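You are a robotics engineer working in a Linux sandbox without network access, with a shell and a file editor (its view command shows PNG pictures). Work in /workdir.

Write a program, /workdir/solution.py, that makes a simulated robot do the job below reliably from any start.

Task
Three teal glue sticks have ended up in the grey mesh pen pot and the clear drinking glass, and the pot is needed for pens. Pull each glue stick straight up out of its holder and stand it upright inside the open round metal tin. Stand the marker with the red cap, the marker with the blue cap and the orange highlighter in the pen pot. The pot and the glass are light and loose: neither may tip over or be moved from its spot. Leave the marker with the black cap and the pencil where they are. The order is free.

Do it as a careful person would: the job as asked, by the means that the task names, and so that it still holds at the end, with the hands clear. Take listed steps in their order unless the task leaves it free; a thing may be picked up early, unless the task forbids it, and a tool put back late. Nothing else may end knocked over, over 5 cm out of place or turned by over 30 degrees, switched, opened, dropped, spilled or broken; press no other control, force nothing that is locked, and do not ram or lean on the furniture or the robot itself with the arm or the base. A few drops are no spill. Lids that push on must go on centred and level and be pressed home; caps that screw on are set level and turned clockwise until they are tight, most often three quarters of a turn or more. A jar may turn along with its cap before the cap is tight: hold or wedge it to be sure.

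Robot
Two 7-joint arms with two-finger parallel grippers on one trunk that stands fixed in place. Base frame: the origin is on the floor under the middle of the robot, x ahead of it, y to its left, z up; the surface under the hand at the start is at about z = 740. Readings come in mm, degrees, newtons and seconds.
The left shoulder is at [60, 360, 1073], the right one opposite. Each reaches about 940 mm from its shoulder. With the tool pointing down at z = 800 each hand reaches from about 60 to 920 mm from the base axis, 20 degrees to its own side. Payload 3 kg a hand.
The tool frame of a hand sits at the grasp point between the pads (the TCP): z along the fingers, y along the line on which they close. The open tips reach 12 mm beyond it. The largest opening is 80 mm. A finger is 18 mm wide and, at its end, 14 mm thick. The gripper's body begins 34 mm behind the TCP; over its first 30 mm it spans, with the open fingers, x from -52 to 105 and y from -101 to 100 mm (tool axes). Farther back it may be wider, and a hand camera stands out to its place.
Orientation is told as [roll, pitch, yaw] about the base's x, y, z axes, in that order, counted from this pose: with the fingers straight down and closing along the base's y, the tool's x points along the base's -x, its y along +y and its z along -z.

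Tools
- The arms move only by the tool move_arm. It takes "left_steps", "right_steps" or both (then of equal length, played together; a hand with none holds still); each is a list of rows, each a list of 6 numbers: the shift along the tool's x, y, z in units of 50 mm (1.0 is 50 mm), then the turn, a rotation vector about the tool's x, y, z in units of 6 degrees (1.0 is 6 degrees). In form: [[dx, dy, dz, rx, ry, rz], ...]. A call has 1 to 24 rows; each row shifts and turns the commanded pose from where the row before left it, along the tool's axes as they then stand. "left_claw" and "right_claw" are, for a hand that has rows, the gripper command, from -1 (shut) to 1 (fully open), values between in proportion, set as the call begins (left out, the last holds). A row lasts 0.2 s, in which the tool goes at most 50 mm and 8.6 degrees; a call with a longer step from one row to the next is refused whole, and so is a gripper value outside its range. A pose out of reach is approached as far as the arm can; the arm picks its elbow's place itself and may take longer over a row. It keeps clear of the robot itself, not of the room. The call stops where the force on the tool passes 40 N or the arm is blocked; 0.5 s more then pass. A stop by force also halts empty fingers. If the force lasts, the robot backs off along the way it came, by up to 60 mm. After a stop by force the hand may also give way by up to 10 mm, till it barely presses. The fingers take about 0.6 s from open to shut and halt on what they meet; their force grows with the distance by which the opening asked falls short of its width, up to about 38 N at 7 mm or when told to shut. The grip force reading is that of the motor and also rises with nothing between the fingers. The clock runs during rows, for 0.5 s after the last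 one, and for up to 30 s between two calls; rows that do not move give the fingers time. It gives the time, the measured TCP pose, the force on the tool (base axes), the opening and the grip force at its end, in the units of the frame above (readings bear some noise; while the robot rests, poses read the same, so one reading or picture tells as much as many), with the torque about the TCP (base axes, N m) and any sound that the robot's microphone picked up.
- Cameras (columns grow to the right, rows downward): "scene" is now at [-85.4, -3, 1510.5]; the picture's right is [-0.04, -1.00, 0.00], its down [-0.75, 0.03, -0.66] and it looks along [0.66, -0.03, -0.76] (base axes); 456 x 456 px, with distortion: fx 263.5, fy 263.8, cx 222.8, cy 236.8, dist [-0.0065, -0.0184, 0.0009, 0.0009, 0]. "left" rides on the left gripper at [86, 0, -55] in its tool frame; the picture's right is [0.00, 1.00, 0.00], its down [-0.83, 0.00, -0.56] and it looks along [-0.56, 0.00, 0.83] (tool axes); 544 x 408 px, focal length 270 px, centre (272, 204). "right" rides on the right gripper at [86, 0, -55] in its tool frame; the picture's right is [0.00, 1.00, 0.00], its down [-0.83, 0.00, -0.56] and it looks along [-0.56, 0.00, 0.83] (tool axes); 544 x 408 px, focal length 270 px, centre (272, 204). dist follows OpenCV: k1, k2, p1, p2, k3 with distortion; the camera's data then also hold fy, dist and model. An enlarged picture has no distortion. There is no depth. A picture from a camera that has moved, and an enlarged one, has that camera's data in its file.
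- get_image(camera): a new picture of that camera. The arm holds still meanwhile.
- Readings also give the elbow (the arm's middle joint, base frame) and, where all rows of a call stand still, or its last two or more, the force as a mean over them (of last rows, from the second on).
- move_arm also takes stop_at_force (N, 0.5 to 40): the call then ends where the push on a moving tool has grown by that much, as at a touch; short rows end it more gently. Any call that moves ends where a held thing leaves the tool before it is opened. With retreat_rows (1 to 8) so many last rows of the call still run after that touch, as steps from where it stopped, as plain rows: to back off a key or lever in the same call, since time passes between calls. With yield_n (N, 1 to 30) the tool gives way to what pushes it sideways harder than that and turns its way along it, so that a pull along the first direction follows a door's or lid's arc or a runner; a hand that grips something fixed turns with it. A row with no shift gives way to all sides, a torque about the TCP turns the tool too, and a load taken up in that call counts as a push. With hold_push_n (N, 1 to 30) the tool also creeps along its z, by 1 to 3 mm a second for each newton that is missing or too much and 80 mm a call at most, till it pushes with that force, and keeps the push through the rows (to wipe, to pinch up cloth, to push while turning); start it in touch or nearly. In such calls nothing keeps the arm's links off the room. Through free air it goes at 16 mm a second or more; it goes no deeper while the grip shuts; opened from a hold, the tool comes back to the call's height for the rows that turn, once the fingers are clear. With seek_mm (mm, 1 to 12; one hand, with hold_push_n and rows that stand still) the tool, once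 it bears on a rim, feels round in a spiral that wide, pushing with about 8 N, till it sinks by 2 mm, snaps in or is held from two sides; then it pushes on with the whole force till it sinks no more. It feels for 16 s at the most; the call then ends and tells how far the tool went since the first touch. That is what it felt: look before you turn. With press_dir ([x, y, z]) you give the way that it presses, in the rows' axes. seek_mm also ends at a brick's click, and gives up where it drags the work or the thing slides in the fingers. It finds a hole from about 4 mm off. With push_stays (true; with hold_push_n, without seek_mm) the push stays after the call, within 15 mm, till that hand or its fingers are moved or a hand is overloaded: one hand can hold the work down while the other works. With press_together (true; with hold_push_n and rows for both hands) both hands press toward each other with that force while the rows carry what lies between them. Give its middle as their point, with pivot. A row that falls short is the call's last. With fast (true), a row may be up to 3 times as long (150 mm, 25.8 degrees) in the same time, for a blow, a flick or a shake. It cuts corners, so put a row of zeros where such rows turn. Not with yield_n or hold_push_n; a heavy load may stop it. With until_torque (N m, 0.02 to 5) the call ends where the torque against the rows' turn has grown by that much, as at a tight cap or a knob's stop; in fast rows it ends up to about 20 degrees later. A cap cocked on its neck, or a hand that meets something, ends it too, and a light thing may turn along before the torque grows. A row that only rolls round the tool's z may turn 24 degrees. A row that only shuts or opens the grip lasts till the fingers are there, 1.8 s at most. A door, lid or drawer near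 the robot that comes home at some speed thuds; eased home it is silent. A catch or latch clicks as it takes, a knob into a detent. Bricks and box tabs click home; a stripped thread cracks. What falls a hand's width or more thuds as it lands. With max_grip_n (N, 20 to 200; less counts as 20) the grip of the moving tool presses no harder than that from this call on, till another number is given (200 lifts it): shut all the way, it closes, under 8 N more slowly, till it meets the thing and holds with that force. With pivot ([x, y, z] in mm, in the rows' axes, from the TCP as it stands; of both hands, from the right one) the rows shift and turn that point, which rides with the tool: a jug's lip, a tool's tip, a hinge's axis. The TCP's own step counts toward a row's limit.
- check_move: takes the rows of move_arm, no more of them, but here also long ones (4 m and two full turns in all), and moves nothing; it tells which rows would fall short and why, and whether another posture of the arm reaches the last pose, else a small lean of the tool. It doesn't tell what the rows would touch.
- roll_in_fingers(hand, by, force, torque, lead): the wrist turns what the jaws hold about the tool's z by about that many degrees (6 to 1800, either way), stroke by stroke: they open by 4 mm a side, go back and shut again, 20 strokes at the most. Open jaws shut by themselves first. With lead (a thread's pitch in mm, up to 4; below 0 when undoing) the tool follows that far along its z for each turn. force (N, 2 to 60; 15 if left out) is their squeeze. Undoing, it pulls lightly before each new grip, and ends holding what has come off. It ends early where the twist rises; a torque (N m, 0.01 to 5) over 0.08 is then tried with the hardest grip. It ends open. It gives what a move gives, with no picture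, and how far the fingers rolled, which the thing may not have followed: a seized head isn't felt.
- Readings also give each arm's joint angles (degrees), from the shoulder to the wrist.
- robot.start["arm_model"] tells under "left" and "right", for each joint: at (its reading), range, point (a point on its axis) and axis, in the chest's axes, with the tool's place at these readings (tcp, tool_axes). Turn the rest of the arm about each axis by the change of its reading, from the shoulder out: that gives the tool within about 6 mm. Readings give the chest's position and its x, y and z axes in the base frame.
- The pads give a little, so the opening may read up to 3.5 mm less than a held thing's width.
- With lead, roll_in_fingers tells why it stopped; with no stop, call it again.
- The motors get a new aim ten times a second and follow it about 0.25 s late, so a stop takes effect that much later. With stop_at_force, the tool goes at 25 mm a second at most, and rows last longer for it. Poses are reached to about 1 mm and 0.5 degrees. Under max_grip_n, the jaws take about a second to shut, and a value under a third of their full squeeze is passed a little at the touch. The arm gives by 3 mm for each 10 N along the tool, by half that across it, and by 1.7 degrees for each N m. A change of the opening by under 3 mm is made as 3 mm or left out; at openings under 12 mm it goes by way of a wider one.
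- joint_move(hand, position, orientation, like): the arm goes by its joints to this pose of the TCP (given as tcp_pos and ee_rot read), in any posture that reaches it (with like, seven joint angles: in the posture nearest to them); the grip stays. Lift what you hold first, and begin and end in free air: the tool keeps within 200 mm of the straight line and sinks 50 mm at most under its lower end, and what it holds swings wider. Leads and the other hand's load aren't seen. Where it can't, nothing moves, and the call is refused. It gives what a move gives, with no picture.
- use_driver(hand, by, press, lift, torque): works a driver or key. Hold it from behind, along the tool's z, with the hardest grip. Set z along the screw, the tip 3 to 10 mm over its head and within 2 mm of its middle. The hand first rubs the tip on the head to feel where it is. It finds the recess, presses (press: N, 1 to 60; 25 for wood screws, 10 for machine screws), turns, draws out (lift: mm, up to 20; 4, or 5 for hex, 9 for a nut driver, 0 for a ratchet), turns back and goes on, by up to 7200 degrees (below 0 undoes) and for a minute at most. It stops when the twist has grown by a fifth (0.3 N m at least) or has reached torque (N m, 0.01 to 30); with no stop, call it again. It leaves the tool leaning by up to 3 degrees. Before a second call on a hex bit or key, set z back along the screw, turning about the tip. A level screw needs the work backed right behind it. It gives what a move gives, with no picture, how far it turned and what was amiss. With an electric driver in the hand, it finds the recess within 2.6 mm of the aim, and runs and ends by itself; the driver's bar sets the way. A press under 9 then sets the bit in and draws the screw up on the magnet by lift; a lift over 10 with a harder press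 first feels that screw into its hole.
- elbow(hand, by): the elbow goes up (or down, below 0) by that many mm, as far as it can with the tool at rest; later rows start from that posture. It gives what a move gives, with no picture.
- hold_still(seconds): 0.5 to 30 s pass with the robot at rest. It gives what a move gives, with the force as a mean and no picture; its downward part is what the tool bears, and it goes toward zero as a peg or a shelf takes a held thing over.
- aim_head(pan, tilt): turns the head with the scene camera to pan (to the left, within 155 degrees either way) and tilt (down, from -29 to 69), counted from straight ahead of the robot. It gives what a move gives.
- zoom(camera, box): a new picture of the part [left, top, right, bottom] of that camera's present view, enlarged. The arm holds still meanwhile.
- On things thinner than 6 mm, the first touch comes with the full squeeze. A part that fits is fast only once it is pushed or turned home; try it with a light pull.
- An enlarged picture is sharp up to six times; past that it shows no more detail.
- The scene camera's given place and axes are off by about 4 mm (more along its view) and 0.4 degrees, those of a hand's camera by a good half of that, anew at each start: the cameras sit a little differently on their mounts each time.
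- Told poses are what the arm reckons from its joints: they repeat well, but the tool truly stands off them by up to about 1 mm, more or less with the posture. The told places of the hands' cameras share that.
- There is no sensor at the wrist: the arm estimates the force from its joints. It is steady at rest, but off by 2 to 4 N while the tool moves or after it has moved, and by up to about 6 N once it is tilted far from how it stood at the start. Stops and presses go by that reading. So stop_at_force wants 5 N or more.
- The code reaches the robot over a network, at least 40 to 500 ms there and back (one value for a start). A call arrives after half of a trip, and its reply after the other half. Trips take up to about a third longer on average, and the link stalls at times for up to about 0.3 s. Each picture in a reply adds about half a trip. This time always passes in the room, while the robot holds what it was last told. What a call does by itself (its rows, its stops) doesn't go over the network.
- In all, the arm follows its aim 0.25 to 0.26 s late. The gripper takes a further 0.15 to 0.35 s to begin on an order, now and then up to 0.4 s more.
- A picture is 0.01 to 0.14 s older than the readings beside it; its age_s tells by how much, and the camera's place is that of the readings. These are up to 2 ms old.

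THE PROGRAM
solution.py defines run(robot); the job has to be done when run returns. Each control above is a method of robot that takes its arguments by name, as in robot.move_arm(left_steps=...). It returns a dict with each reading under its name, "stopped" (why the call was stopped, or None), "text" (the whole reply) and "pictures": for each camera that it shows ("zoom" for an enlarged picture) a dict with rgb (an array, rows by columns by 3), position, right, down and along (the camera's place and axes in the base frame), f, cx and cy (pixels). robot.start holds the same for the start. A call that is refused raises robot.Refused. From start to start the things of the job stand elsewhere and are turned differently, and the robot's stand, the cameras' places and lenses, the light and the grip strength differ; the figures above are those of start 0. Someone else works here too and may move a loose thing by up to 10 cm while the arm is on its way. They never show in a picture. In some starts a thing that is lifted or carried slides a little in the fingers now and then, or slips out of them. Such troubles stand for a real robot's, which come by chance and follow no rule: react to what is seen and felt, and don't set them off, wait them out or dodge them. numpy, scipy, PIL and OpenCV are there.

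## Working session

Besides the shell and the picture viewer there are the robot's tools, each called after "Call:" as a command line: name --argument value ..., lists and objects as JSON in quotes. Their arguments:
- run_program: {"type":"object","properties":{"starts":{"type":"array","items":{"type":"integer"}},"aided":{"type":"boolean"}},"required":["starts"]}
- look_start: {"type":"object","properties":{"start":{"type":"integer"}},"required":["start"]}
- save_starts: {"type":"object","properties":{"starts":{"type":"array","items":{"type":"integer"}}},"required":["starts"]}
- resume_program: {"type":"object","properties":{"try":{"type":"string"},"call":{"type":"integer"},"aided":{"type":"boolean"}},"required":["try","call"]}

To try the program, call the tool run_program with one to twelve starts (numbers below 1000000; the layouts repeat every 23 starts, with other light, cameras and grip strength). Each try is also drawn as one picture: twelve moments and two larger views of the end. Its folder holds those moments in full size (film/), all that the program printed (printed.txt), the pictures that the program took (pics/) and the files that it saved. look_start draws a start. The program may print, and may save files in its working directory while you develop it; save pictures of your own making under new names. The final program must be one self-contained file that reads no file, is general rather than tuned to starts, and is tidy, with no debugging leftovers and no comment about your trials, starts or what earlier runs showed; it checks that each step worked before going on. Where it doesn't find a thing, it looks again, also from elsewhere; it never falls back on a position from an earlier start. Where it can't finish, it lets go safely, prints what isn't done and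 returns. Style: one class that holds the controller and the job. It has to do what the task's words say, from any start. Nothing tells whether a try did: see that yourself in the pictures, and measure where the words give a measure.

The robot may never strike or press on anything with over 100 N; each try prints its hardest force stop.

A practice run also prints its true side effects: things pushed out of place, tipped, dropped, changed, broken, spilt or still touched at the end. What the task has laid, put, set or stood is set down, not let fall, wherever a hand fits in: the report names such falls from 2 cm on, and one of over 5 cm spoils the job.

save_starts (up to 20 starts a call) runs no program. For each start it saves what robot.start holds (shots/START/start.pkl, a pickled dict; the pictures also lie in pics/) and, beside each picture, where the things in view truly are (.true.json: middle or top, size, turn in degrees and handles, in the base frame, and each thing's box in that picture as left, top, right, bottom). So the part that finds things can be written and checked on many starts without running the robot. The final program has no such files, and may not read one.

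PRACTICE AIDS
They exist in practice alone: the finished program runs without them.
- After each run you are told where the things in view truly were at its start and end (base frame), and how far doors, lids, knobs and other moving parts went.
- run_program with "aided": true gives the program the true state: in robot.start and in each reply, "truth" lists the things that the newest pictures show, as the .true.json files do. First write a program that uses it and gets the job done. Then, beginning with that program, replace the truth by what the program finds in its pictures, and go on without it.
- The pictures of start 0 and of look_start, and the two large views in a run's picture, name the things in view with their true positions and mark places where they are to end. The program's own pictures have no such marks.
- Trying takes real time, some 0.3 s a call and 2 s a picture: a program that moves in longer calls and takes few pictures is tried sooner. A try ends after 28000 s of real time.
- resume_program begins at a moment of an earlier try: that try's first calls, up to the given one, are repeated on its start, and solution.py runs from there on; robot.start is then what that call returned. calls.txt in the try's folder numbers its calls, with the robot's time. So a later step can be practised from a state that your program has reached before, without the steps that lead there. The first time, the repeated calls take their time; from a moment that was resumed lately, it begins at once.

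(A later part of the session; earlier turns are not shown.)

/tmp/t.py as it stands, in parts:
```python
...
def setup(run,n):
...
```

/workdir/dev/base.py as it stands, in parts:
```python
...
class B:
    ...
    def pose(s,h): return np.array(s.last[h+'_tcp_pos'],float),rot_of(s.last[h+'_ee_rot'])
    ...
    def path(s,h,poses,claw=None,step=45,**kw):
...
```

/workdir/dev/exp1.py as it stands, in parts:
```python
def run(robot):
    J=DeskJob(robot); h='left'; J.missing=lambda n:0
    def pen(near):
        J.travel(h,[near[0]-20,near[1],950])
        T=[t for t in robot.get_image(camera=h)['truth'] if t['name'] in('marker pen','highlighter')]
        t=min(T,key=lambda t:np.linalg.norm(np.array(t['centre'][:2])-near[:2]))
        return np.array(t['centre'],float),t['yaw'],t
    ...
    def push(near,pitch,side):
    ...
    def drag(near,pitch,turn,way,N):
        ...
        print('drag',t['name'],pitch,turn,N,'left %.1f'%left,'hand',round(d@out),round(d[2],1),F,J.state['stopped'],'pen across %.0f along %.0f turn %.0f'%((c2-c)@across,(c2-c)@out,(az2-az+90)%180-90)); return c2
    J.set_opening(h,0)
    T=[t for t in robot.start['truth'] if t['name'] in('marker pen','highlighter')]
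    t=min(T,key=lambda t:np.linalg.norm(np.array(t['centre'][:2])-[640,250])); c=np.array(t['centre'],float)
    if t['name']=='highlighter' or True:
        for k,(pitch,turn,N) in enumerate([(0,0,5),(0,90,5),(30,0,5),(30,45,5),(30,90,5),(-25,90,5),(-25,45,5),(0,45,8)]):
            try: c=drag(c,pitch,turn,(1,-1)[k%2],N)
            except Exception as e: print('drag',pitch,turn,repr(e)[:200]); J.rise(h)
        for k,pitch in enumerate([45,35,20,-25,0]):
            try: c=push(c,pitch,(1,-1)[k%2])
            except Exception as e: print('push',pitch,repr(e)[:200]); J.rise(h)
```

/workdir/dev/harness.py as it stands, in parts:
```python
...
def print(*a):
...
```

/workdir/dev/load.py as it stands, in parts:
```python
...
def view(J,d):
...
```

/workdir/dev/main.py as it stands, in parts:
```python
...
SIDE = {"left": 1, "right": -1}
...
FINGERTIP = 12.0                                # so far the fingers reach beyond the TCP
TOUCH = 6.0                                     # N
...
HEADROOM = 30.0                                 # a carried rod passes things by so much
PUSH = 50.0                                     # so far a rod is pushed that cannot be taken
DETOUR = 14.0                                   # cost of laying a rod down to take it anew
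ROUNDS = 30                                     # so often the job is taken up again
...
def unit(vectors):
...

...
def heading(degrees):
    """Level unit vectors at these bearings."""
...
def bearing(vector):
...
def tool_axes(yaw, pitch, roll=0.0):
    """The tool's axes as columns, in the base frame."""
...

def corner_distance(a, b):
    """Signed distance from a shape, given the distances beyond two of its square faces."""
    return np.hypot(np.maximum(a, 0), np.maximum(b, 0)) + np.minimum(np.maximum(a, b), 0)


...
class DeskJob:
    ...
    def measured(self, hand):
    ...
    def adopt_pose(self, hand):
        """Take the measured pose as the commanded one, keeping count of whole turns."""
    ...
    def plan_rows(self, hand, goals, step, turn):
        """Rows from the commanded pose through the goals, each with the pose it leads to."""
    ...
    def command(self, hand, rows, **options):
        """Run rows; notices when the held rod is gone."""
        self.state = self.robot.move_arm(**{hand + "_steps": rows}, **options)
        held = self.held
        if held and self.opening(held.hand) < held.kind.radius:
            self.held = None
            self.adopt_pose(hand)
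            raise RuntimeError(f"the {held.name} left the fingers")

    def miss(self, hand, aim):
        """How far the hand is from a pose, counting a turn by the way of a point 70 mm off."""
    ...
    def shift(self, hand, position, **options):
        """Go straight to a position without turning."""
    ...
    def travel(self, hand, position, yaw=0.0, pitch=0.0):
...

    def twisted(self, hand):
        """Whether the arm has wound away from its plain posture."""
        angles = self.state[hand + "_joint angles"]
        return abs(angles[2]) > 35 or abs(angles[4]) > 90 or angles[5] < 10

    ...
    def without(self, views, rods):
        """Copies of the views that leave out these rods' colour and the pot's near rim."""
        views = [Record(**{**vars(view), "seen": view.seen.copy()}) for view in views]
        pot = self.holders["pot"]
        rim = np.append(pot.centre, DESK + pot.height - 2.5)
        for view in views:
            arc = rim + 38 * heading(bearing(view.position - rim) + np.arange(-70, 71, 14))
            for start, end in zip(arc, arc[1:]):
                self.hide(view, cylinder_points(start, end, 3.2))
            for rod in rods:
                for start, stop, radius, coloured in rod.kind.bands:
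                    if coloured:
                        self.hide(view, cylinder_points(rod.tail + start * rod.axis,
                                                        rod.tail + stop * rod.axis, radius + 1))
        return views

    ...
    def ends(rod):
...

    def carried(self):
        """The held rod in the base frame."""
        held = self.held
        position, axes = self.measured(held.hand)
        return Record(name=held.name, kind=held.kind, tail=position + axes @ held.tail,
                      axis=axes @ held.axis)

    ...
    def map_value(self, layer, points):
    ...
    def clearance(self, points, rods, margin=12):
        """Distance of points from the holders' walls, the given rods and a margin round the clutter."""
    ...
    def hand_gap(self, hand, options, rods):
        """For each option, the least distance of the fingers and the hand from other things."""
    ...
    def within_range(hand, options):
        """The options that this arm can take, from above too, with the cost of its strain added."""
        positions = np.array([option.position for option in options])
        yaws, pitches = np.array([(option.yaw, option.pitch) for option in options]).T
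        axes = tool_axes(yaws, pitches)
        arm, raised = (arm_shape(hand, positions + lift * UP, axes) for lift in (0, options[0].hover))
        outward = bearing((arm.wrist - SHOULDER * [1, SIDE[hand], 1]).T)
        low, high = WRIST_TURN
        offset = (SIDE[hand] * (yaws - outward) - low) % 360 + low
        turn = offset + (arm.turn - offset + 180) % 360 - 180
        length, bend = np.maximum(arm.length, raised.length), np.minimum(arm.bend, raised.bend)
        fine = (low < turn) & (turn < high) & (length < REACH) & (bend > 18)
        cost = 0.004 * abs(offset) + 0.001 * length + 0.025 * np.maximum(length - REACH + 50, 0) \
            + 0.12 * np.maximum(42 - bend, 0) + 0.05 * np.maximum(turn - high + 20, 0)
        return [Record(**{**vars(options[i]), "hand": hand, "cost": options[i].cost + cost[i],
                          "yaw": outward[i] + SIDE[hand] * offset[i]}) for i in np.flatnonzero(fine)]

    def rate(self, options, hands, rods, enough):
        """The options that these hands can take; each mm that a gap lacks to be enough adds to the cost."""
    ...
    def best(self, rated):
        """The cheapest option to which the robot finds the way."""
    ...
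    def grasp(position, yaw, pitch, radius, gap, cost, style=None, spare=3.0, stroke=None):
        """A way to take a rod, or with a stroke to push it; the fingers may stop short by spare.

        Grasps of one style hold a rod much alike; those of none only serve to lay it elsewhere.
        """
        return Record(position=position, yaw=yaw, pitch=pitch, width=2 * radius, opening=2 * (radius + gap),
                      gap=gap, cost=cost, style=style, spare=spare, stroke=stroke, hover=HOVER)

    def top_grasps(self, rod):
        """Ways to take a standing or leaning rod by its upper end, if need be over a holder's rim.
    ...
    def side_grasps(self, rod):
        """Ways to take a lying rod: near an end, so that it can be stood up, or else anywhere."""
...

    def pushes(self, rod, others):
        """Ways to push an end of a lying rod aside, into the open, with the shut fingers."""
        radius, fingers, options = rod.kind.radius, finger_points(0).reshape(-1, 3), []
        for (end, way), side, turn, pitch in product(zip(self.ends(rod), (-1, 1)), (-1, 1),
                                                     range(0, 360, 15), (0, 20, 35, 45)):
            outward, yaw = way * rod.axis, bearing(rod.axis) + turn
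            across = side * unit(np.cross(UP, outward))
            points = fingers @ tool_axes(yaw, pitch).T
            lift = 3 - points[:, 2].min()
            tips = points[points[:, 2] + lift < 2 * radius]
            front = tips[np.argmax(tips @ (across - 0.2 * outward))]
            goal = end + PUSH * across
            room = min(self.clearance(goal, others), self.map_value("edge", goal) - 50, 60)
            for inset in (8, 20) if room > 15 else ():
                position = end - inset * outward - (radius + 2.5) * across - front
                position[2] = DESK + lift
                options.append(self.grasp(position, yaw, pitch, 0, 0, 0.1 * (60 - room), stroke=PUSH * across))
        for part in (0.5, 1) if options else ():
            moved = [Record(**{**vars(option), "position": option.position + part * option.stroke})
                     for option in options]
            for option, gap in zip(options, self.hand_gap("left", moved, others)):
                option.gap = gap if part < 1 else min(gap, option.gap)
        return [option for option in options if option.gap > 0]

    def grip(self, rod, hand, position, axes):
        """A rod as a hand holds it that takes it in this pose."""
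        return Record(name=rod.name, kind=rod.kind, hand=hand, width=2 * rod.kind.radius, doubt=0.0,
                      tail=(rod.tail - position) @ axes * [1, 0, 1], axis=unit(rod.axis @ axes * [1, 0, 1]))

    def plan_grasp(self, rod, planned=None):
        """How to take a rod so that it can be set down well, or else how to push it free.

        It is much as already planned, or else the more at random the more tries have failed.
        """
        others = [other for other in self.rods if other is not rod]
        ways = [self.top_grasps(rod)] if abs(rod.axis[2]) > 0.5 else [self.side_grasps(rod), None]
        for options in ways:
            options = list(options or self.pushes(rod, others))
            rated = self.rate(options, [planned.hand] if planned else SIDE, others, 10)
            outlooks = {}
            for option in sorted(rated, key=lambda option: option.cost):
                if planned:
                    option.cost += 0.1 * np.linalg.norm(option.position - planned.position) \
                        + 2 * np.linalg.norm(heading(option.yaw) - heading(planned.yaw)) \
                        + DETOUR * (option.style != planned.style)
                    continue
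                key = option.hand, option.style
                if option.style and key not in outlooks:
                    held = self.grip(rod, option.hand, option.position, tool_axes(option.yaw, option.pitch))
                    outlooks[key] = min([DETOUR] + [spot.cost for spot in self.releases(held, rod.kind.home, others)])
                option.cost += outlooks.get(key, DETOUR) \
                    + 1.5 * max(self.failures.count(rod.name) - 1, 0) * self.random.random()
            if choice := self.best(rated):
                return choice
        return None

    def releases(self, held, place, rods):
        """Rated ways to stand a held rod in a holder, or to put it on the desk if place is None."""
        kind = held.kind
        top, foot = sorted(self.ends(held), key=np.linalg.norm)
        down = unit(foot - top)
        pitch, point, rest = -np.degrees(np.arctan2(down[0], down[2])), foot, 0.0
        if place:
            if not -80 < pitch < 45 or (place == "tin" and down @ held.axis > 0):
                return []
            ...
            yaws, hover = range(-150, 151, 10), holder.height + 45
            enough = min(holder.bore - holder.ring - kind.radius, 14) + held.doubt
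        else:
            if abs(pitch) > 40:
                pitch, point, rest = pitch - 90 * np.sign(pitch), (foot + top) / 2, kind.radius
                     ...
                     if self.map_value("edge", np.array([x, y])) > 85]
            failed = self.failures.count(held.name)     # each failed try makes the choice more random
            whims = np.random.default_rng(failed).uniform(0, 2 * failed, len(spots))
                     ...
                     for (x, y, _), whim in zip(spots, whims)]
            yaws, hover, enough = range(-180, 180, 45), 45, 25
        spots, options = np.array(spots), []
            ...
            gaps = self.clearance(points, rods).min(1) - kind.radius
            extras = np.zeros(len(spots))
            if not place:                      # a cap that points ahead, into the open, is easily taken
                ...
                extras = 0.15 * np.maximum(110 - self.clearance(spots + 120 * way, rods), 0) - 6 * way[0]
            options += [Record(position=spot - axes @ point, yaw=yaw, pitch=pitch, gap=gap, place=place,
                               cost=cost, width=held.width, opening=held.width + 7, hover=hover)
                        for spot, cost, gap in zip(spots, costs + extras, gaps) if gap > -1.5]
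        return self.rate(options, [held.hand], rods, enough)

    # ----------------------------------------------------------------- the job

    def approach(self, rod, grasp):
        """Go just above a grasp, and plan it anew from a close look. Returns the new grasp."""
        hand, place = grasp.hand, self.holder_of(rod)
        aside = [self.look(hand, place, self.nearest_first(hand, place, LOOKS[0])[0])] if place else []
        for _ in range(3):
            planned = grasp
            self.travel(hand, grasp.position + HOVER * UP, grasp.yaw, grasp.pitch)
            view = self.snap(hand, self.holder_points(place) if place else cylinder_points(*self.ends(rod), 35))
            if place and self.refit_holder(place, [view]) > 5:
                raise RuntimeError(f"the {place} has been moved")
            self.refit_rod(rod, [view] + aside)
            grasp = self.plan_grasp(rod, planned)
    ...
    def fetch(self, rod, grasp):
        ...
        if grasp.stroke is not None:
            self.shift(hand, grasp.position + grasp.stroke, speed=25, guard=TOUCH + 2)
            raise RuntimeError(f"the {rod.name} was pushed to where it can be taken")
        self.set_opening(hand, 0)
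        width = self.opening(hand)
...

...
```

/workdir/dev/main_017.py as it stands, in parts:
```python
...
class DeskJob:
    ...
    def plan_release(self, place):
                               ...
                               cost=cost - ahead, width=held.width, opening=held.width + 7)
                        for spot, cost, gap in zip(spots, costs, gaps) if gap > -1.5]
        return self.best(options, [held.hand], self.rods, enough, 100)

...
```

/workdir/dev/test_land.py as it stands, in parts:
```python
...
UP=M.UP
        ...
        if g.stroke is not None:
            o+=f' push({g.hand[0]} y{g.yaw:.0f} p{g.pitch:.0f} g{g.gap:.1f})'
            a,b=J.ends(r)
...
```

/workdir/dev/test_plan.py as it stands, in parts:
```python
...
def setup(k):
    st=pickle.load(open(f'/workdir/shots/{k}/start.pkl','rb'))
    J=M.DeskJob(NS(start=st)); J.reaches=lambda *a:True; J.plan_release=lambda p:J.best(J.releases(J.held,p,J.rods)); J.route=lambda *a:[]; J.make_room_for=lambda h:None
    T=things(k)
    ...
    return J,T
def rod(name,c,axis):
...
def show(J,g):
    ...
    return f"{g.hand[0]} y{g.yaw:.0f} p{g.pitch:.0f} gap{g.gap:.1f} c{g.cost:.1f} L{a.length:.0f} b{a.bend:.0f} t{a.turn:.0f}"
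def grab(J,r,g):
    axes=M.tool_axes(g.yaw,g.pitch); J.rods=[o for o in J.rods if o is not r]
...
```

Call:
run_program --starts '[1,9]' --aided true

```text
start 1: the program ran to its end; ended at 286 s after 152 calls; force stops 1, the hardest at 40 N; side effects: none; picture: runs/020_start1/film.png
truly, at the start (base frame, mm): glue stick middle [675.0, 50.0, 792.0], turned -90.0 degrees; tin top [662.0, -120.0, 744.0], turned 8.0 degrees; glue stick middle [705.0, 50.0, 792.0], turned -90.0 degrees; glue stick middle [680.0, -300.0, 800.0], turned -90.0 degrees; marker pen middle [559.0, 76.0, 749.0], turned -131.0 degrees; pen pot middle [690.0, 50.0, 789.0], turned -90.0 degrees; highlighter middle [649.0, 388.0, 748.0], turned 39.0 degrees; marker pen middle [608.0, 226.0, 749.0], turned 88.0 degrees; tumbler middle [680.0, -300.0, 786.0], turned -90.0 degrees; cable tin middle [662.0, -120.0, 775.0], turned 8.0 degrees; clear cables sticker middle [819.0, -144.0, 740.0], turned -106.0 degrees; backing of the cables sticker middle [822.0, -135.0, 740.0], turned -106.0 degrees
truly, at the end (base frame, mm): glue stick middle [675.0, 50.0, 792.0], turned -90.0 degrees; tin top [662.0, -120.0, 744.0], turned 8.0 degrees; glue stick middle [705.0, 50.0, 792.0], turned -90.0 degrees; glue stick middle [680.0, -300.0, 800.0], turned -90.0 degrees; marker pen middle [559.0, 76.0, 749.0], turned -131.0 degrees; pen pot middle [690.0, 50.0, 789.0], turned -90.0 degrees; highlighter middle [662.0, 423.0, 748.0], turned -5.0 degrees; marker pen middle [650.0, 353.0, 748.0], turned 132.0 degrees; tumbler middle [680.0, -300.0, 786.0], turned -90.0 degrees; backing of the hello sticker middle [822.0, 340.0, 740.0], turned -77.0 degrees; clear hello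 sticker middle [824.0, 331.0, 740.0], turned -77.0 degrees; backing of the explore sticker middle [812.0, 178.0, 740.0], turned -97.0 degrees; clear explore sticker middle [811.0, 169.0, 740.0], turned -97.0 degrees; cable tin middle [662.0, -120.0, 775.0], turned 8.0 degrees; felt squeegee middle [915.0, 210.0, 742.0], turned -78.0 degrees; clear cables sticker middle [819.0, -144.0, 740.0], turned -106.0 degrees
truly, parts that move: printer paper flap turns from 0 (shut) to 90 (open) degrees: 90 at the start, 90 to 90 on the way, 90 at the end
drag marker pen 0 0 5 left 0.6 hand 60 0.5 [0.3, -2.2, 4.6] None pen across -2 along 57 turn 0
drag marker pen 0 90 5 left 0.0 hand -60 0.0 [-0.3, 1.6, 5.4] None pen across -3 along -56 turn 0
drag marker pen 30 0 5 left 2.0 hand 59 1.5 [1.6, -3.6, 4.6] None pen across 1 along 58 turn 0
drag marker pen 30 45 5 left 0.7 hand -60 0.4 [-1.3, 2.0, 5.2] None pen across -1 along -45 turn 0
drag marker pen 30 90 5 left 0.5 hand 60 -4.3 [-0.7, -2.0, 2.4] None pen across 4 along 25 turn 5
drag marker pen -25 90 5 left 1.7 hand -61 -2.3 [1.0, -1.9, 2.5] None pen across 6 along -35 turn -4
drag marker pen -25 45 5 left 2.2 hand 59 2.1 [2.7, -5.0, 4.5] None pen across -0 along 49 turn -1
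drag marker pen 0 45 8 left 0.1 hand -2 0.3 [0.5, -0.4, -0.2] None pen across -0 along -2 turn 0
push marker pen 45 ok False hand 12 [-1.2, -1.6, 0.4] pen across 5 along -0 turn 0
push marker pen 35 ok False hand 9 [-0.8, -0.9, -0.6] pen across 0 along 0 turn 0
push marker pen 20 ok True hand 39 [-0.2, -1.0, 1.1] pen across 20 along -2 turn 17
push marker pen -25 ok False hand 8 [-0.5, 0.3, 2.8] pen across 1 along -0 turn -1
push marker pen 0 ok True hand 40 [0.9, -0.2, 0.7] pen across 10 along -3 turn 28

start 9: the program ran to its end; ended at 266 s after 150 calls; force stops 1, the hardest at 40 N; side effects: none; picture: runs/020_start9/film.png
truly, at the start (base frame, mm): glue stick middle [675.0, -50.0, 792.0], turned -90.0 degrees; tin top [662.0, -224.0, 744.0], turned 78.0 degrees; glue stick middle [705.0, -50.0, 792.0], turned -90.0 degrees; glue stick middle [680.0, -400.0, 800.0], turned -90.0 degrees; marker pen middle [561.0, 100.0, 749.0], turned -48.0 degrees; pen pot middle [690.0, -50.0, 789.0], turned -90.0 degrees; highlighter middle [618.0, 251.0, 748.0], turned -51.0 degrees; marker pen middle [701.0, 165.0, 749.0], turned -96.0 degrees; tumbler middle [680.0, -400.0, 786.0], turned -90.0 degrees; cable tin middle [662.0, -224.0, 775.0], turned 78.0 degrees; printer scan button middle [911.0, 392.0, 913.0], slid to -0.0 (shut 0.0, open 2.0); printer test button middle [928.0, 370.0, 913.0], slid to -0.0 (shut 0.0, open 2.0)
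truly, at the end (base frame, mm): glue stick middle [675.0, -50.0, 792.0], turned -90.0 degrees; tin top [662.0, -224.0, 744.0], turned 78.0 degrees; glue stick middle [705.0, -50.0, 792.0], turned -90.0 degrees; glue stick middle [680.0, -400.0, 800.0], turned -90.0 degrees; marker pen middle [561.0, 100.0, 749.0], turned -48.0 degrees; pen pot middle [690.0, -50.0, 789.0], turned -90.0 degrees; highlighter middle [656.0, 261.0, 748.0], turned -48.0 degrees; marker pen middle [717.0, 168.0, 750.0], turned -96.0 degrees; tumbler middle [680.0, -400.0, 786.0], turned -90.0 degrees; backing of the hello sticker middle [822.0, 240.0, 740.0], turned -77.0 degrees; clear hello sticker middle [824.0, 231.0, 740.0], turned -77.0 degrees; backing of the explore sticker middle [812.0, 78.0, 740.0], turned -97.0 degrees; clear explore sticker middle [811.0, 69.0, 740.0], turned -97.0 degrees; felt squeegee middle [915.0, 110.0, 742.0], turned -78.0 degrees; cable tin middle [662.0, -224.0, 775.0], turned 78.0 degrees; backing of the grow sticker middle [850.0, -73.0, 740.0], turned -59.0 degrees
truly, parts that move: printer scan button slides from 0 (shut) to 2 (open) mm: -0 at the start, -0 to -0 on the way, -0 at the end; printer test button slides from 0 (shut) to 2 (open) mm: -0 at the start, -0 to -0 on the way, -0 at the end; printer stop button slides from 0 (shut) to 2 (open) mm: -0 at the start, -0 to -0 on the way, -0 at the end; printer paper flap turns from 0 (shut) to 90 (open) degrees: 90 at the start, 90 to 90 on the way, 90 at the end
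drag highlighter 0 0 5 left 0.2 hand 60 0.0 [-1.7, 2.5, 4.5] None pen across 1 along 61 turn 0
drag highlighter 0 90 5 left -1.7 hand -58 -1.8 [2.5, -0.9, 6.7] None pen across 0 along -59 turn 0
drag highlighter 30 0 5 left 0.5 hand 60 0.1 [-2.4, 2.6, 5.6] None pen across 1 along 59 turn 0
drag highlighter 30 45 5 left -0.3 hand -58 -0.4 [0.8, -0.4, 3.2] None pen across 2 along -59 turn 0
drag highlighter 30 90 5 left -0.0 hand 60 -14.2 [0.5, -0.9, 0.9] None pen across -11 along 15 turn -10
drag highlighter -25 90 5 left 0.6 hand -9 -0.6 [1.4, -0.2, -0.6] None pen across 9 along -10 turn -1
drag highlighter -25 45 5 left 1.5 hand 61 1.2 [0.1, 2.4, 3.9] None pen across 0 along 61 turn 0
drag highlighter 0 45 8 left -0.5 hand -59 -0.7 [0.5, -1.4, 6.3] None pen across 0 along -60 turn 0
push highlighter 45 ok False hand 13 [0.4, 2.0, 2.4] pen across 0 along -1 turn -1
push highlighter 35 ok True hand 41 [-1.9, -0.8, 0.2] pen across 12 along -1 turn -23
push highlighter 20 ok True hand 39 [0.0, 0.8, 0.1] pen across -0 along 1 turn 35
push highlighter -25 ok True hand 40 [-0.3, 0.5, -0.2] pen across 12 along -2 turn -24
push highlighter 0 ok True hand 39 [-0.8, -0.1, -1.5] pen across 9 along -2 turn 27
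```

```bash
cd /workdir/runs; ls 020_start1; grep -n -i "stop\|force" 020_start1/calls.txt | head; sed -n 76,100p 020_start1/calls.txt; ls 020_start1/film 020_start9/film
```

```text
calls.txt
film
film.png
pics
printed.txt
solution.py
76 145.1 s move_arm
77 145.3 s get_image
78 149.6 s move_arm
79 151.9 s move_arm
80 153.9 s move_arm
81 157.0 s move_arm
82 160.1 s move_arm
83 163.8 s move_arm
84 164.1 s get_image
85 165.9 s move_arm
86 166.1 s get_image
87 169.7 s move_arm
88 170.8 s move_arm
89 173.1 s move_arm
90 174.2 s move_arm
91 176.6 s move_arm
92 177.7 s move_arm
93 180.8 s move_arm
94 184.0 s move_arm
95 184.2 s get_image
96 185.5 s move_arm
97 185.8 s get_image
98 189.2 s move_arm
99 190.3 s move_arm
100 192.6 s move_arm
020_start1/film:
00_0s.png
01_22s.png
02_46s.png
03_62s.png
04_80s.png
05_98s.png
06_123s.png
07_145s.png
08_173s.png
09_206s.png
10_255s.png
11_286s.png

020_start9/film:
00_0s.png
01_19s.png
02_35s.png
03_55s.png
04_74s.png
05_91s.png
06_116s.png
07_138s.png
08_166s.png
09_201s.png
10_235s.png
11_266s.png
```

```bash
cd /workdir/dev; python3 - <<'E'
s=open('exp1.py').read()
s=s.replace("    def pen(near):","""    cmd=J.command
    def command(hand,rows,**o):
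        cmd(hand,rows,**o)
        if J.state['stopped'] and 'changed' not in J.state['stopped']: print('   STOP',o,J.state['text'][:420].replace('\\n',' '))
    J.command=command
    def pen(near):""")
s=s.replace("[45,35,20,-25,0]","[]")
open('exp1.py','w').write(s)
E
cat main.py exp1.py > ../solution.py
```

```text
(no output)
```

Call:
run_program --starts '[1,9]' --aided true

```text
start 1: the program ran to its end; ended at 185 s after 96 calls; force stops 1, the hardest at 40 N; side effects: none; picture: runs/021_start1/film.png
truly, at the start (base frame, mm): glue stick middle [675.0, 50.0, 792.0], turned -90.0 degrees; tin top [662.0, -120.0, 744.0], turned 8.0 degrees; glue stick middle [705.0, 50.0, 792.0], turned -90.0 degrees; glue stick middle [680.0, -300.0, 800.0], turned -90.0 degrees; marker pen middle [559.0, 76.0, 749.0], turned -131.0 degrees; pen pot middle [690.0, 50.0, 789.0], turned -90.0 degrees; highlighter middle [649.0, 388.0, 748.0], turned 39.0 degrees; marker pen middle [608.0, 226.0, 749.0], turned 88.0 degrees; tumbler middle [680.0, -300.0, 786.0], turned -90.0 degrees; cable tin middle [662.0, -120.0, 775.0], turned 8.0 degrees; clear cables sticker middle [819.0, -144.0, 740.0], turned -106.0 degrees; backing of the cables sticker middle [822.0, -135.0, 740.0], turned -106.0 degrees
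truly, at the end (base frame, mm): glue stick middle [675.0, 50.0, 792.0], turned -90.0 degrees; tin top [662.0, -120.0, 744.0], turned 8.0 degrees; glue stick middle [705.0, 50.0, 792.0], turned -90.0 degrees; glue stick middle [680.0, -300.0, 800.0], turned -90.0 degrees; marker pen middle [559.0, 76.0, 749.0], turned -131.0 degrees; pen pot middle [690.0, 50.0, 789.0], turned -90.0 degrees; highlighter middle [646.0, 395.0, 749.0], turned 20.0 degrees; marker pen middle [618.0, 265.0, 749.0], turned 94.0 degrees; tumbler middle [680.0, -300.0, 786.0], turned -90.0 degrees; backing of the explore sticker middle [812.0, 178.0, 740.0], turned -97.0 degrees; clear explore sticker middle [811.0, 169.0, 740.0], turned -97.0 degrees; clear hello sticker middle [824.0, 331.0, 740.0], turned -77.0 degrees; backing of the hello sticker middle [822.0, 340.0, 740.0], turned -77.0 degrees; cable tin middle [662.0, -120.0, 775.0], turned 8.0 degrees; felt squeegee middle [915.0, 210.0, 742.0], turned -78.0 degrees; backing of the grow sticker middle [850.0, 27.0, 740.0], turned -59.0 degrees
drag marker pen 0 0 5 left 0.7 hand 59 0.7 [0.1, -2.9, 3.9] None pen across -1 along 58 turn 0
drag marker pen 0 90 5 left 0.1 hand -60 -0.4 [0.9, 1.9, 4.9] None pen across -3 along -51 turn 0
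drag marker pen 30 0 5 left 1.8 hand 60 1.4 [2.9, -2.5, 6.2] None pen across 0 along 59 turn 0
drag marker pen 30 45 5 left 0.7 hand -60 0.6 [-1.2, 0.3, 4.1] None pen across -1 along -55 turn 0
drag marker pen 30 90 5 left 0.5 hand 61 -5.2 [0.5, -1.7, 1.5] None pen across 3 along 23 turn 8
drag marker pen -25 90 5 left 1.5 hand -60 -0.9 [-0.4, -4.0, 4.5] None pen across 4 along -42 turn -2
drag marker pen -25 45 5 left 1.3 hand 61 1.0 [0.7, 1.8, 2.3] None pen across 3 along 42 turn 0
   STOP {'hold_push_n': 8, 'press_dir': [-0.0017453283658983086, 1.0842021724855044e-19, 0.9999984769132876]} time: 178.0 left_tcp_pos: [617.0, 290.4, 770.2] left_ee_rot: [0.0, -0.2, -41.0] left_ft_force: [0.5, -1.5, -0.7] left_torque: [0.18, 0.0, 0.04] left_grip_width: 0.0 left_grip_force: 0.1 left_joint angles: [-2.1, 33.2, 8.2, 122.9, -10.6, 24.3, -26.6] left_elbow: [302.2, 357.0, 1293.1] right_tcp_pos: [538.1, -203.8, 1067.1] right_ee_rot: [0.0, 0.0, 0.1] right_ft_force: [1.6, -0.4, -0.3] right_torque: [0.13, -0.09, 0.05
drag marker pen 0 45 8 left 0.7 hand -5 0.7 [0.5, -1.5, -0.7] None pen across 1 along -5 turn 0

start 9: the program ran to its end; ended at 163 s after 89 calls; force stops 0; side effects: none; picture: runs/021_start9/film.png
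truly, at the start (base frame, mm): glue stick middle [675.0, -50.0, 792.0], turned -90.0 degrees; tin top [662.0, -224.0, 744.0], turned 78.0 degrees; glue stick middle [705.0, -50.0, 792.0], turned -90.0 degrees; glue stick middle [680.0, -400.0, 800.0], turned -90.0 degrees; marker pen middle [561.0, 100.0, 749.0], turned -48.0 degrees; pen pot middle [690.0, -50.0, 789.0], turned -90.0 degrees; highlighter middle [618.0, 251.0, 748.0], turned -51.0 degrees; marker pen middle [701.0, 165.0, 749.0], turned -96.0 degrees; tumbler middle [680.0, -400.0, 786.0], turned -90.0 degrees; cable tin middle [662.0, -224.0, 775.0], turned 78.0 degrees; printer scan button middle [911.0, 392.0, 913.0], slid to -0.0 (shut 0.0, open 2.0); printer test button middle [928.0, 370.0, 913.0], slid to -0.0 (shut 0.0, open 2.0)
truly, at the end (base frame, mm): glue stick middle [675.0, -50.0, 792.0], turned -90.0 degrees; tin top [662.0, -224.0, 744.0], turned 78.0 degrees; glue stick middle [705.0, -50.0, 792.0], turned -90.0 degrees; glue stick middle [680.0, -400.0, 800.0], turned -90.0 degrees; marker pen middle [561.0, 100.0, 749.0], turned -48.0 degrees; pen pot middle [690.0, -50.0, 789.0], turned -90.0 degrees; highlighter middle [635.0, 261.0, 748.0], turned -67.0 degrees; marker pen middle [711.0, 164.0, 750.0], turned -96.0 degrees; tumbler middle [680.0, -400.0, 786.0], turned -90.0 degrees; backing of the hello sticker middle [822.0, 240.0, 740.0], turned -77.0 degrees; clear hello sticker middle [824.0, 231.0, 740.0], turned -77.0 degrees; backing of the explore sticker middle [812.0, 78.0, 740.0], turned -97.0 degrees; clear explore sticker middle [811.0, 69.0, 740.0], turned -97.0 degrees; felt squeegee middle [915.0, 110.0, 742.0], turned -78.0 degrees; cable tin middle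 [662.0, -224.0, 775.0], turned 78.0 degrees; backing of the grow sticker middle [850.0, -73.0, 740.0], turned -59.0 degrees
truly, parts that move: printer scan button slides from 0 (shut) to 2 (open) mm: -0 at the start, -0 to -0 on the way, -0 at the end; printer test button slides from 0 (shut) to 2 (open) mm: -0 at the start, -0 to -0 on the way, -0 at the end; printer stop button slides from 0 (shut) to 2 (open) mm: -0 at the start, -0 to -0 on the way, -0 at the end; printer paper flap turns from 0 (shut) to 90 (open) degrees: 90 at the start, 90 to 90 on the way, 90 at the end
drag highlighter 0 0 5 left 0.2 hand 60 0.0 [-1.8, 2.6, 4.8] None pen across 1 along 60 turn 0
drag highlighter 0 90 5 left -1.8 hand -59 -1.5 [2.4, -1.1, 2.3] None pen across 0 along -59 turn 0
drag highlighter 30 0 5 left 0.4 hand 60 0.3 [-3.0, 4.7, 5.1] None pen across 1 along 60 turn 0
drag highlighter 30 45 5 left -0.3 hand -58 -0.4 [-0.6, -1.4, 4.7] None pen across 1 along -58 turn 0
drag highlighter 30 90 5 left -0.0 hand 60 -16.2 [-2.1, 6.5, 6.4] None pen across -11 along 15 turn -14
drag highlighter -25 90 5 left 0.3 hand -56 -15.6 [5.1, -7.7, 5.1] None pen across 21 along -22 turn -1
drag highlighter -25 45 5 left 1.3 hand 60 1.2 [-0.3, 4.8, 5.2] None pen across 1 along 59 turn -1
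drag highlighter 0 45 8 left -0.5 hand -58 -0.5 [2.1, -1.8, 7.6] None pen across -0 along -59 turn 0
```

```bash
cd /workdir/dev; cp main.py main_021.py; python3 - <<'E'
s=open('main.py').read()
def rep(a,b):
    global s
    assert s.count(a)==1,a
    s=s.replace(a,b)
def between(a,b,new):
    global s
    i=s.index(a); j=s.index(b,i); s=s[:i]+new+s[j:]
rep("PUSH = 50.0                                     # so far a rod is pushed that cannot be taken\n","")
rep('"""A way to take a rod, or with a stroke to push it; the fingers may stop short by spare.','"""A way to take a rod, or with a stroke to drag it; the fingers may stop short by spare.')
between("    def pushes(self, rod, others):","    def releases(self, held, place, rods):",'''    def grip(self, rod, hand, position, axes):
        """A rod as a hand holds it that takes it in this pose."""
        return Record(name=rod.name, kind=rod.kind, hand=hand, width=2 * rod.kind.radius, doubt=0.0,
                      tail=(rod.tail - position) @ axes * [1, 0, 1], axis=unit(rod.axis @ axes * [1, 0, 1]))

    def grasps(self, rod, others, hands):
        """Rated ways to take a rod, with the cost of bringing it home from that grip."""
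        options = self.top_grasps(rod) if abs(rod.axis[2]) > 0.5 else self.side_grasps(rod)
        rated, outlooks = self.rate(list(options), hands, others, 10), {}
        for option in sorted(rated, key=lambda option: option.cost):
            key = option.hand, option.style
            if option.style and key not in outlooks:
                held = self.grip(rod, option.hand, option.position, tool_axes(option.yaw, option.pitch))
                outlooks[key] = min([DETOUR] + [spot.cost for spot in self.releases(held, rod.kind.home, others)])
            option.cost += outlooks.get(key, DETOUR)
        return rated

    def effort(self, rod, others):
        """The cost of bringing a rod home from where it rests; the more hemmed in, the higher."""
        room = self.clearance(np.array(self.ends(rod)), others).max()
        return min([4 * DETOUR - 0.1 * min(room, 150)] + [option.cost for option in self.grasps(rod, others, SIDE)])

    def drags(self, rod, others, hands):
        """Rated ways to draw a lying rod along its axis, with the shut fingertips pressed on it.

        Tilted fingers bear on it with an edge, which has to lie across the rod.
        """
        kind, line, touches, rated = rod.kind, np.linspace(*self.ends(rod), 12), [], []
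        for s, turn, pitch in product((7, 20, kind.length / 2, kind.length - 20, kind.length - 7),
                                      range(0, 360, 15), (0, -25, 20, 35, 45)):
            yaw, askew = bearing(rod.axis) + turn, abs(np.sin(np.radians(turn))) * bool(pitch)
            edge = tool_axes(yaw, pitch) @ [-6.5 * np.sign(pitch), 0, FINGERTIP]
            if askew < 0.75:
                touches.append(self.grasp(rod.tail + s * rod.axis + kind.radius * UP - edge, yaw, pitch,
                                          0, 0, 3 * askew, spare=4.0))
        for way in (1, -1):
            gaps = self.hand_gap("left", touches, others)
            for length in range(25, 126, 25):
                stroke = way * length * unit(rod.axis * [1, 1, 0])
                if self.clearance(line + stroke, others, 0).min() < kind.radius - 2.5 \\
                        or self.map_value("edge", line[6] + stroke) < 55:
                    break
                gaps = np.minimum(gaps, self.hand_gap("left", [altered(touch, position=touch.position + stroke)
                                                               for touch in touches], others))
                if gaps.max() > 0:
                    cost = self.effort(altered(rod, tail=rod.tail + stroke), others) + 0.02 * length
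                    rated += self.rate([altered(touch, gap=gap, stroke=stroke, cost=touch.cost + cost)
                                        for touch, gap in zip(touches, gaps) if gap > 0], hands, others, 6)
        return rated

    def plan_grasp(self, rod, planned=None):
        """How to take a rod so that it can be set down well, or else how to drag it free.

        It is much as already planned, or else the more at random the more tries have failed.
        """
        others = [other for other in self.rods if other is not rod]
        for ways in [self.grasps] + [self.drags] * bool(abs(rod.axis[2]) < 0.2):
            rated = ways(rod, others, [planned.hand] if planned else SIDE)
            for option in rated:
                if planned:
                    option.cost += 0.1 * np.linalg.norm(option.position - planned.position) \\
                        + 2 * np.linalg.norm(heading(option.yaw) - heading(planned.yaw))
                else:
                    option.cost += 1.5 * max(self.failures.count(rod.name) - 1, 0) * self.random.random()
            if choice := self.best(rated):
                return choice
        return None

''')
rep('''def corner_distance(a, b):''','''def altered(record, **changes):
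    return Record(**{**vars(record), **changes})


def corner_distance(a, b):''')
rep('''[Record(**{**vars(view), "seen": view.seen.copy()}) for view in views]''','''[altered(view, seen=view.seen.copy()) for view in views]''')
rep('''        return [Record(**{**vars(options[i]), "hand": hand, "cost": options[i].cost + cost[i],
                          "yaw": outward[i] + SIDE[hand] * offset[i]}) for i in np.flatnonzero(fine)]''','''        return [altered(options[i], hand=hand, cost=options[i].cost + cost[i],
                        yaw=outward[i] + SIDE[hand] * offset[i]) for i in np.flatnonzero(fine)]''')
between("            failed = self.failures.count(held.name)","            yaws, hover, enough = range(-180","""            costs = [0.03 * abs(y - self.holders[kind.home].centre[1]) + 0.1 * max(x - 650, 0)
                     for x, y, _ in spots]
""")
between("            extras = np.zeros(len(spots))","            options += [Record(position=spot","")
rep("zip(spots, costs + extras, gaps)","zip(spots, costs, gaps)")
rep('''        return self.rate(options, [held.hand], rods, enough)
''','''        return self.rate(options, [held.hand], rods, enough)

    def lay_downs(self):
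        """Rated ways to put the held rod on the desk, the best of them where it is easily taken again."""
        rated = self.releases(self.held, None, self.rods)
        for _ in range(25 if rated else 0):
            spot = min(rated, key=lambda option: option.cost)
            effort = self.effort(self.carried((spot.position, tool_axes(spot.yaw, spot.pitch))), self.rods)
            if effort < DETOUR:
                break
            for option in rated:
                if abs(option.yaw - spot.yaw) < 1 and np.linalg.norm(option.position - spot.position) < 90:
                    option.cost += effort
        return rated
''')
rep('''    def carried(self):
        """The held rod in the base frame."""
        held = self.held
        position, axes = self.measured(held.hand)
''','''    def carried(self, pose=None):
        """The held rod in the base frame, with the hand where it is or in this pose."""
        held = self.held
        position, axes = pose or self.measured(held.hand)
''')
rep('''        held = self.held
        for place in dict.fromkeys((place, None)):
            if spot := self.best(self.releases(held, place, self.rods)):
                self.travel(held.hand, spot.position + spot.hover * UP, spot.yaw, spot.pitch)
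                return spot
        raise RuntimeError(f"there is no room to put the {held.name} down")
''','''        held = self.held
        spot = place and self.best(self.releases(held, place, self.rods)) or self.best(self.lay_downs())
        if spot is None:
            raise RuntimeError(f"there is no room to put the {held.name} down")
        self.travel(held.hand, spot.position + spot.hover * UP, spot.yaw, spot.pitch)
        return spot
''')
rep('''            self.shift(hand, grasp.position + grasp.stroke, speed=25, guard=TOUCH + 2)
            raise RuntimeError(f"the {rod.name} was pushed to where it can be taken")
''','''            self.drag(hand, grasp.stroke)
            raise RuntimeError(f"the {rod.name} was drawn into the open")
''')
rep('''    def twisted(self, hand):''','''    def drag(self, hand, stroke):
        """Move the hand by a level stroke while it presses lightly on what lies under the fingertips."""
        aim = self.aim[hand]
        plan = self.plan_rows(hand, [(aim.position + stroke, aim.yaw, aim.pitch)], 6, 6)
        self.command(hand, [[0] * 6] * 3 + [row for row, _ in plan], hold_push_n=4,
                     press_dir=(-UP @ aim.axes).tolist(), stop_at_force=15)
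        self.adopt_pose(hand)

    def twisted(self, hand):''')
open('main.py','w').write(s)

s=open('test_plan.py').read()
rep("J.best(J.releases(J.held,p,J.rods))","J.best(J.releases(J.held,p,J.rods) if p else J.lay_downs())")
open('test_plan.py','w').write(s)
s=open('test_land.py').read()
between("            o+=f' push(","        grab(J,r,g)","""            o+=f' drag({g.hand[0]} y{g.yaw:.0f} p{g.pitch:.0f} g{g.gap:.1f} {g.stroke[:2].round()})'
            r.tail=r.tail+.95*g.stroke; continue
""")
open('test_land.py','w').write(s)
E
(time python3 test_plan.py > /tmp/plan.txt; grep -E "NONE|lay" /tmp/plan.txt; tail -1 /tmp/plan.txt) > /tmp/a.txt 2>&1 & time python3 test_land.py 2 60 left; wait; cat /tmp/a.txt
```

```text
L13 high [14. 88.] az146 gap32: grasp(l p0 g12.0) lay[ -9. 146.] grasp(l p30 g12.0) HOME
L22 high [ 5. 53.] az178 gap5: drag(r y148 p45 g19.2 [-100.    4.]) grasp(r p0 g8.1) lay[-95.  96.] grasp(l p30 g12.0) HOME
L21 high [-33.  69.] az-143 gap26: drag(l y-143 p45 g9.5 [-20. -15.]) grasp(l p30 g12.0) HOME
L6 red  [47. 87.] az14 gap24: grasp(l p0 g10.4) lay[-11. 154.] grasp(l p30 g12.0) HOME
L12 high [127.   5.] az171 gap20: drag(l y-189 p20 g10.3 [ 74. -12.]) grasp(l p22 g11.0) HOME
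L12 red  [62. 81.] az-165 gap14: grasp(l p0 g12.0) lay[ -3. 152.] grasp(l p30 g12.0) HOME
L11 high [107.  47.] az-143 gap10: grasp(l p0 g12.0) lay[-70. 104.] grasp(l p30 g12.0) HOME
L2 high [86. 52.] az-19 gap29: drag(l y116 p45 g9.7 [-71.  25.]) grasp(r p22 g9.5) HOME
L18 red  [43. 28.] az130 gap2: drag(l y100 p45 g20.0 [-80.  96.]) grasp(l p0 g12.0) lay[-70.  98.] grasp(l p30 g12.0) HOME
L7 high [-3. 53.] az-166 gap4: drag(l y-166 p45 g11.4 [-73. -19.]) grasp(l p30 g12.0) HOME
L7 high [-117.   42.] az151 gap17: grasp(r p30 g12.0) lay[-146.  200.] grasp(l p22 g12.0) HOME
L22 red  [113.  40.] az25 gap5: NONE
L2 high [71. 49.] az147 gap31: drag(l y102 p45 g23.8 [-42.  27.]) grasp(r p30 g12.0) lay[-95. 159.] grasp(l p30 g12.0) HOME
L6 red  [107.  84.] az-142 gap20: grasp(l p0 g12.0) lay[-61. 111.] grasp(r p22 g12.0) HOME
L5 high [101.  74.] az6 gap30: NONE
L9 red  [113.  -2.] az-45 gap31: drag(l y90 p45 g12.3 [-71.  71.]) grasp(r p22 g11.8) HOME
L0 high [115.   3.] az4 gap6: NONE
L22 high [ 0. 65.] az40 gap1: drag(l y25 p0 g6.5 [96. 80.]) grasp(l p30 g12.0) lay[-95.  96.] grasp(l p30 g12.0) HOME
L19 red  [120.  29.] az158 gap31: grasp(l p0 g12.0) lay[-61. 111.] grasp(r p30 g12.0) HOME
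L5 high [96. 97.] az-114 gap34: drag(l y111 p45 g23.8 [10. 23.]) drag(l y111 p45 g23.8 [-10. -23.]) drag(l y111 p45 g23.8 [10. 23.]) drag(l y111 p45 g23.8 [-10. -23.]) drag(l y111 p45 g23.8 [10. 23.]) drag(l y111 p35 g35.9 [10. 23.])
L18 red  [138.  -2.] az25 gap34: drag(l y-170 p20 g16.1 [23. 11.]) drag(l y-155 p20 g6.7 [23. 11.]) drag(l y-155 p20 g13.8 [45. 21.]) drag(l y-170 p35 g11.9 [45. 21.]) NONE
L5 red  [60. -2.] az58 gap4: NONE
L0 high [-78.  -1.] az48 gap9: drag(l y93 p45 g1.7 [84. 92.]) drag(l y-132 p20 g11.2 [84. 92.]) grasp(l p22 g12.0) HOME
L14 red  [58.  4.] az-66 gap6: drag(l y99 p45 g12.3 [-31.  68.]) grasp(l p30 g12.0) HOME
L0 high [-40.  50.] az47 gap15: drag(l y47 p20 g6.7 [85. 92.]) grasp(l p22 g12.0) lay[-95.  96.] grasp(l p30 g12.0) HOME
L7 red  [-110.    1.] az-154 gap9: grasp(r p0 g5.2) lay[-95.  92.] grasp(l p30 g12.0) HOME
L13 high [-76.  -1.] az-135 gap4: drag(r y180 p45 g6.8 [53. 53.]) drag(l y45 p35 g13.8 [18. 18.]) grasp(l p30 g9.5) HOME
L16 red  [26. 82.] az-166 gap25: grasp(l p0 g7.9) lay[-102.  120.] grasp(r p22 g12.0) HOME
L4 high [41. 74.] az-164 gap12: drag(l y1 p0 g13.0 [120.  34.]) grasp(l p22 g12.0) HOME
[(('high', 'home0'), 13), (('high', 'home1'), 8), (('high', 'home2'), 6), (('high', 'loop'), 1), (('high', 'none'), 2), (('red ', 'home0'), 18), (('red ', 'home1'), 8), (('red ', 'home2'), 1), (('red ', 'none'), 3)]

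real	0m50.287s
user	0m48.440s
sys	0m1.262s
   red [598. -21.] az-123: l y-123 p0 gap6.3 c22.5 L583 b35 t-87  ->  NONE lay [670.  68. 753.] l y-90 p0 gap35.8 c7.4 L599 b37 t-64 again l y90 p30 gap12.0 c2.6 L568 b36 t60  ->  l y-80 p-60 gap6.4 c0.9 L635 b44 t-124
   hig [674. 394.] az35: l y35 p22 gap12.0 c15.5 L613 b61 t21  ->  NONE lay [595.  86. 756.] l y90 p22 gap32.9 c5.4 L515 b25 t67 again l y90 p30 gap12.0 c4.0 L504 b31 t50  ->  l y-80 p-60 gap5.9 c1.7 L564 b48 t-136
   red [694. 189.] az151: l y-209 p0 gap12.0 c19.5 L568 b33 t166  ->  NONE lay [645. 187. 753.] l y-90 p0 gap24.0 c8.0 L534 b28 t-74 again l y90 p30 gap12.0 c2.2 L530 b38 t49  ->  l y-80 p-60 gap6.4 c0.8 L563 b49 t-136
   red [618.  76.] az-176: l y4 p22 gap12.0 c15.5 L630 b63 t21  ->  NONE lay [645.  53. 755.] l y90 p22 gap34.7 c5.3 L567 b29 t77 again l y90 p30 gap12.0 c3.0 L556 b33 t60  ->  l y-80 p-60 gap6.4 c0.9 L635 b44 t-124
[5.9 5.9 6.4 6.4] [0.9 1.1 1.7 2.3]
real	2m42.264s
user	3m23.166s
sys	0m7.845s
```

```bash
cd /workdir/dev; (python3 - <<'E'
import sys; sys.path.insert(0,'/tmp')
from t import *
J=setup('019_start49',235); r=[r for r in J.rods if r.name=='blue marker'][0]
for k in range(4):
    g=J.plan_grasp(r); print(show(J,g),g and g.stroke,g and g.position)
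    if g is None or g.stroke is None: break
    r.tail=r.tail+g.stroke*.95
E
) > /tmp/a.txt 2>&1 & time python3 test_land.py 1 45; wait; cat /tmp/a.txt
```

```text
L10 red  [ 98. -27.] az-162 gap10: drag(r y33 p-25 g5.2 [71. 23.]) grasp(r p22 g1.4) HOME
L10 glue [-111. -317.] az-11 gap7: grasp(l p30 g5.6) lay[-66. 149.] grasp(l p30 g11.7) HOME
L18 red  [ 125. -138.] az-170 gap24: grasp(r p0 g9.5) lay[-95. 103.] grasp(l p30 g12.0) HOME
L20 high [ 42. 106.] az-147 gap24: grasp(l p30 g12.0) lay[-95.  76.] grasp(l p30 g12.0) HOME
L10 glue [  63. -107.] az-44 gap26: drag(r y1 p0 g5.8 [ 89. -88.]) grasp(r p22 g11.6) lay[-100.  125.] grasp(r p30 g12.0) HOME
L10 high [-47.  13.] az71 gap1: drag(l y71 p45 g14.3 [17. 47.]) grasp(l p30 g9.7) HOME
L17 glue [-151. -314.] az93 gap17: NONE
L22 red  [  59. -111.] az135 gap16: drag(r y165 p0 g6.6 [ 89. -88.]) grasp(r p30 g12.0) lay[-104.  139.] grasp(r p22 g12.0) HOME
L1 high [78. 29.] az-30 gap15: drag(l y-210 p20 g12.9 [109. -62.]) grasp(l p22 g11.7) HOME
L9 glue [-138. -172.] az-77 gap15: NONE
L22 red  [ 74. -17.] az75 gap28: NONE
L6 high [108.  70.] az-143 gap20: grasp(l p0 g4.7) lay[-77. 102.] grasp(r p22 g12.0) HOME
L5 glue [ -11. -211.] az48 gap1: drag(r y3 p20 g2.0 [67. 75.]) drag(r y153 p0 g7.9 [83. 93.]) drag(r y18 p-25 g8.9 [33. 37.]) drag(r y183 p35 g6.4 [17. 19.]) NONE
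L6 red  [-98. -92.] az-167 gap26: drag(r y148 p45 g24.6 [-24.  -6.]) drag(l y-182 p45 g13.7 [24.  6.]) drag(r y148 p45 g24.6 [-24.  -6.]) drag(r y148 p45 g24.6 [24.  6.]) drag(l y-182 p45 g14.8 [-24.  -6.]) drag(r y148 p45 g24.6 [24.  6.])
L7 high [  32. -140.] az155 gap15: grasp(r p0 g5.4) lay[-95. 131.] grasp(l p30 g12.0) HOME
L10 glue [-154. -249.] az122 gap19: NONE
L20 high [-100.  -67.] az-162 gap16: drag(r y153 p45 g11.4 [-24.  -8.]) drag(r y153 p45 g11.1 [24.  8.]) drag(r y153 p45 g11.4 [-24.  -8.]) drag(r y153 p45 g11.1 [24.  8.]) drag(r y153 p35 g8.4 [-24.  -8.]) drag(r y153 p45 g7.6 [24.  8.])
L11 glue [  14. -293.] az139 gap7: drag(r y-26 p45 g6.5 [ 56. -49.]) grasp(r p30 g12.0) lay[-56. 150.] grasp(l p30 g8.8) HOME
L9 high [  49. -102.] az159 gap7: drag(r y174 p0 g8.7 [117. -45.]) grasp(r p30 g10.8) lay[-95.  96.] grasp(l p30 g12.0) HOME
L18 glue [-85. -53.] az-165 gap4: drag(l y-30 p0 g13.0 [-24.  -6.]) drag(l y-30 p0 g11.9 [24.  6.]) drag(l y-30 p0 g13.0 [-24.  -6.]) drag(r y-30 p0 g11.9 [24.  6.]) drag(r y-30 p0 g13.0 [-24.  -6.]) drag(r y90 p0 g4.6 [24.  6.])
L4 red  [-119.  -32.] az49 gap26: drag(l y-176 p45 g2.5 [16. 19.]) drag(l y94 p45 g8.2 [65. 76.]) grasp(l p30 g10.6) HOME
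L18 glue [79. 63.] az-100 gap20: grasp(l p30 g12.0) lay[-60. 190.] grasp(r p30 g12.0) HOME
L20 glue [-127. -321.] az60 gap8: grasp(r p30 g12.0) lay[-80. 150.] grasp(l p30 g2.2) HOME
L22 glue [-109.  -23.] az-167 gap10: NONE
L1 high [ 76. -97.] az-64 gap17: drag(r y161 p0 g3.2 [  55. -112.]) drag(r y116 p20 g21.5 [ 22. -45.]) drag(r y-49 p-25 g19.9 [ 11. -22.]) drag(r y-49 p-25 g22.6 [-11.  22.]) drag(r y-64 p-25 g20.4 [ 11. -22.]) drag(r y-49 p-25 g19.7 [-11.  22.])
L18 high [ 45. -39.] az-158 gap5: NONE
L11 glue [  14. -244.] az-144 gap27: drag(r y21 p20 g15.2 [20. 15.]) grasp(r p30 g12.0) lay[-56. 150.] grasp(l p30 g11.2) HOME
L0 high [ 64. -90.] az-133 gap12: drag(r y167 p0 g5.9 [85. 92.]) drag(r y182 p20 g2.7 [17. 18.]) NONE
L9 red  [111. -50.] az115 gap34: grasp(r p0 g6.2) lay[-95. 102.] grasp(l p30 g12.0) HOME
L6 high [-117.  -16.] az40 gap25: grasp(r p0 g12.0) lay[-89. 120.] grasp(r p22 g12.0) HOME
L22 glue [ -48. -294.] az-136 gap16: drag(r y-151 p45 g17.6 [-36. -35.]) grasp(r p30 g12.0) HOME
[(('glue', 'home0'), 2), (('glue', 'home1'), 4), (('glue', 'home2'), 3), (('glue', 'loop'), 1), (('glue', 'none'), 5), (('high', 'home0'), 4), (('high', 'home1'), 6), (('high', 'home2'), 1), (('high', 'loop'), 2), (('high', 'none'), 2), (('red ', 'home0'), 8), (('red ', 'home1'), 3), (('red ', 'home2'), 2), (('red ', 'loop'), 1), (('red ', 'none'), 1)]
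NONE None None
real	2m9.287s
user	2m4.534s
sys	0m6.773s
```

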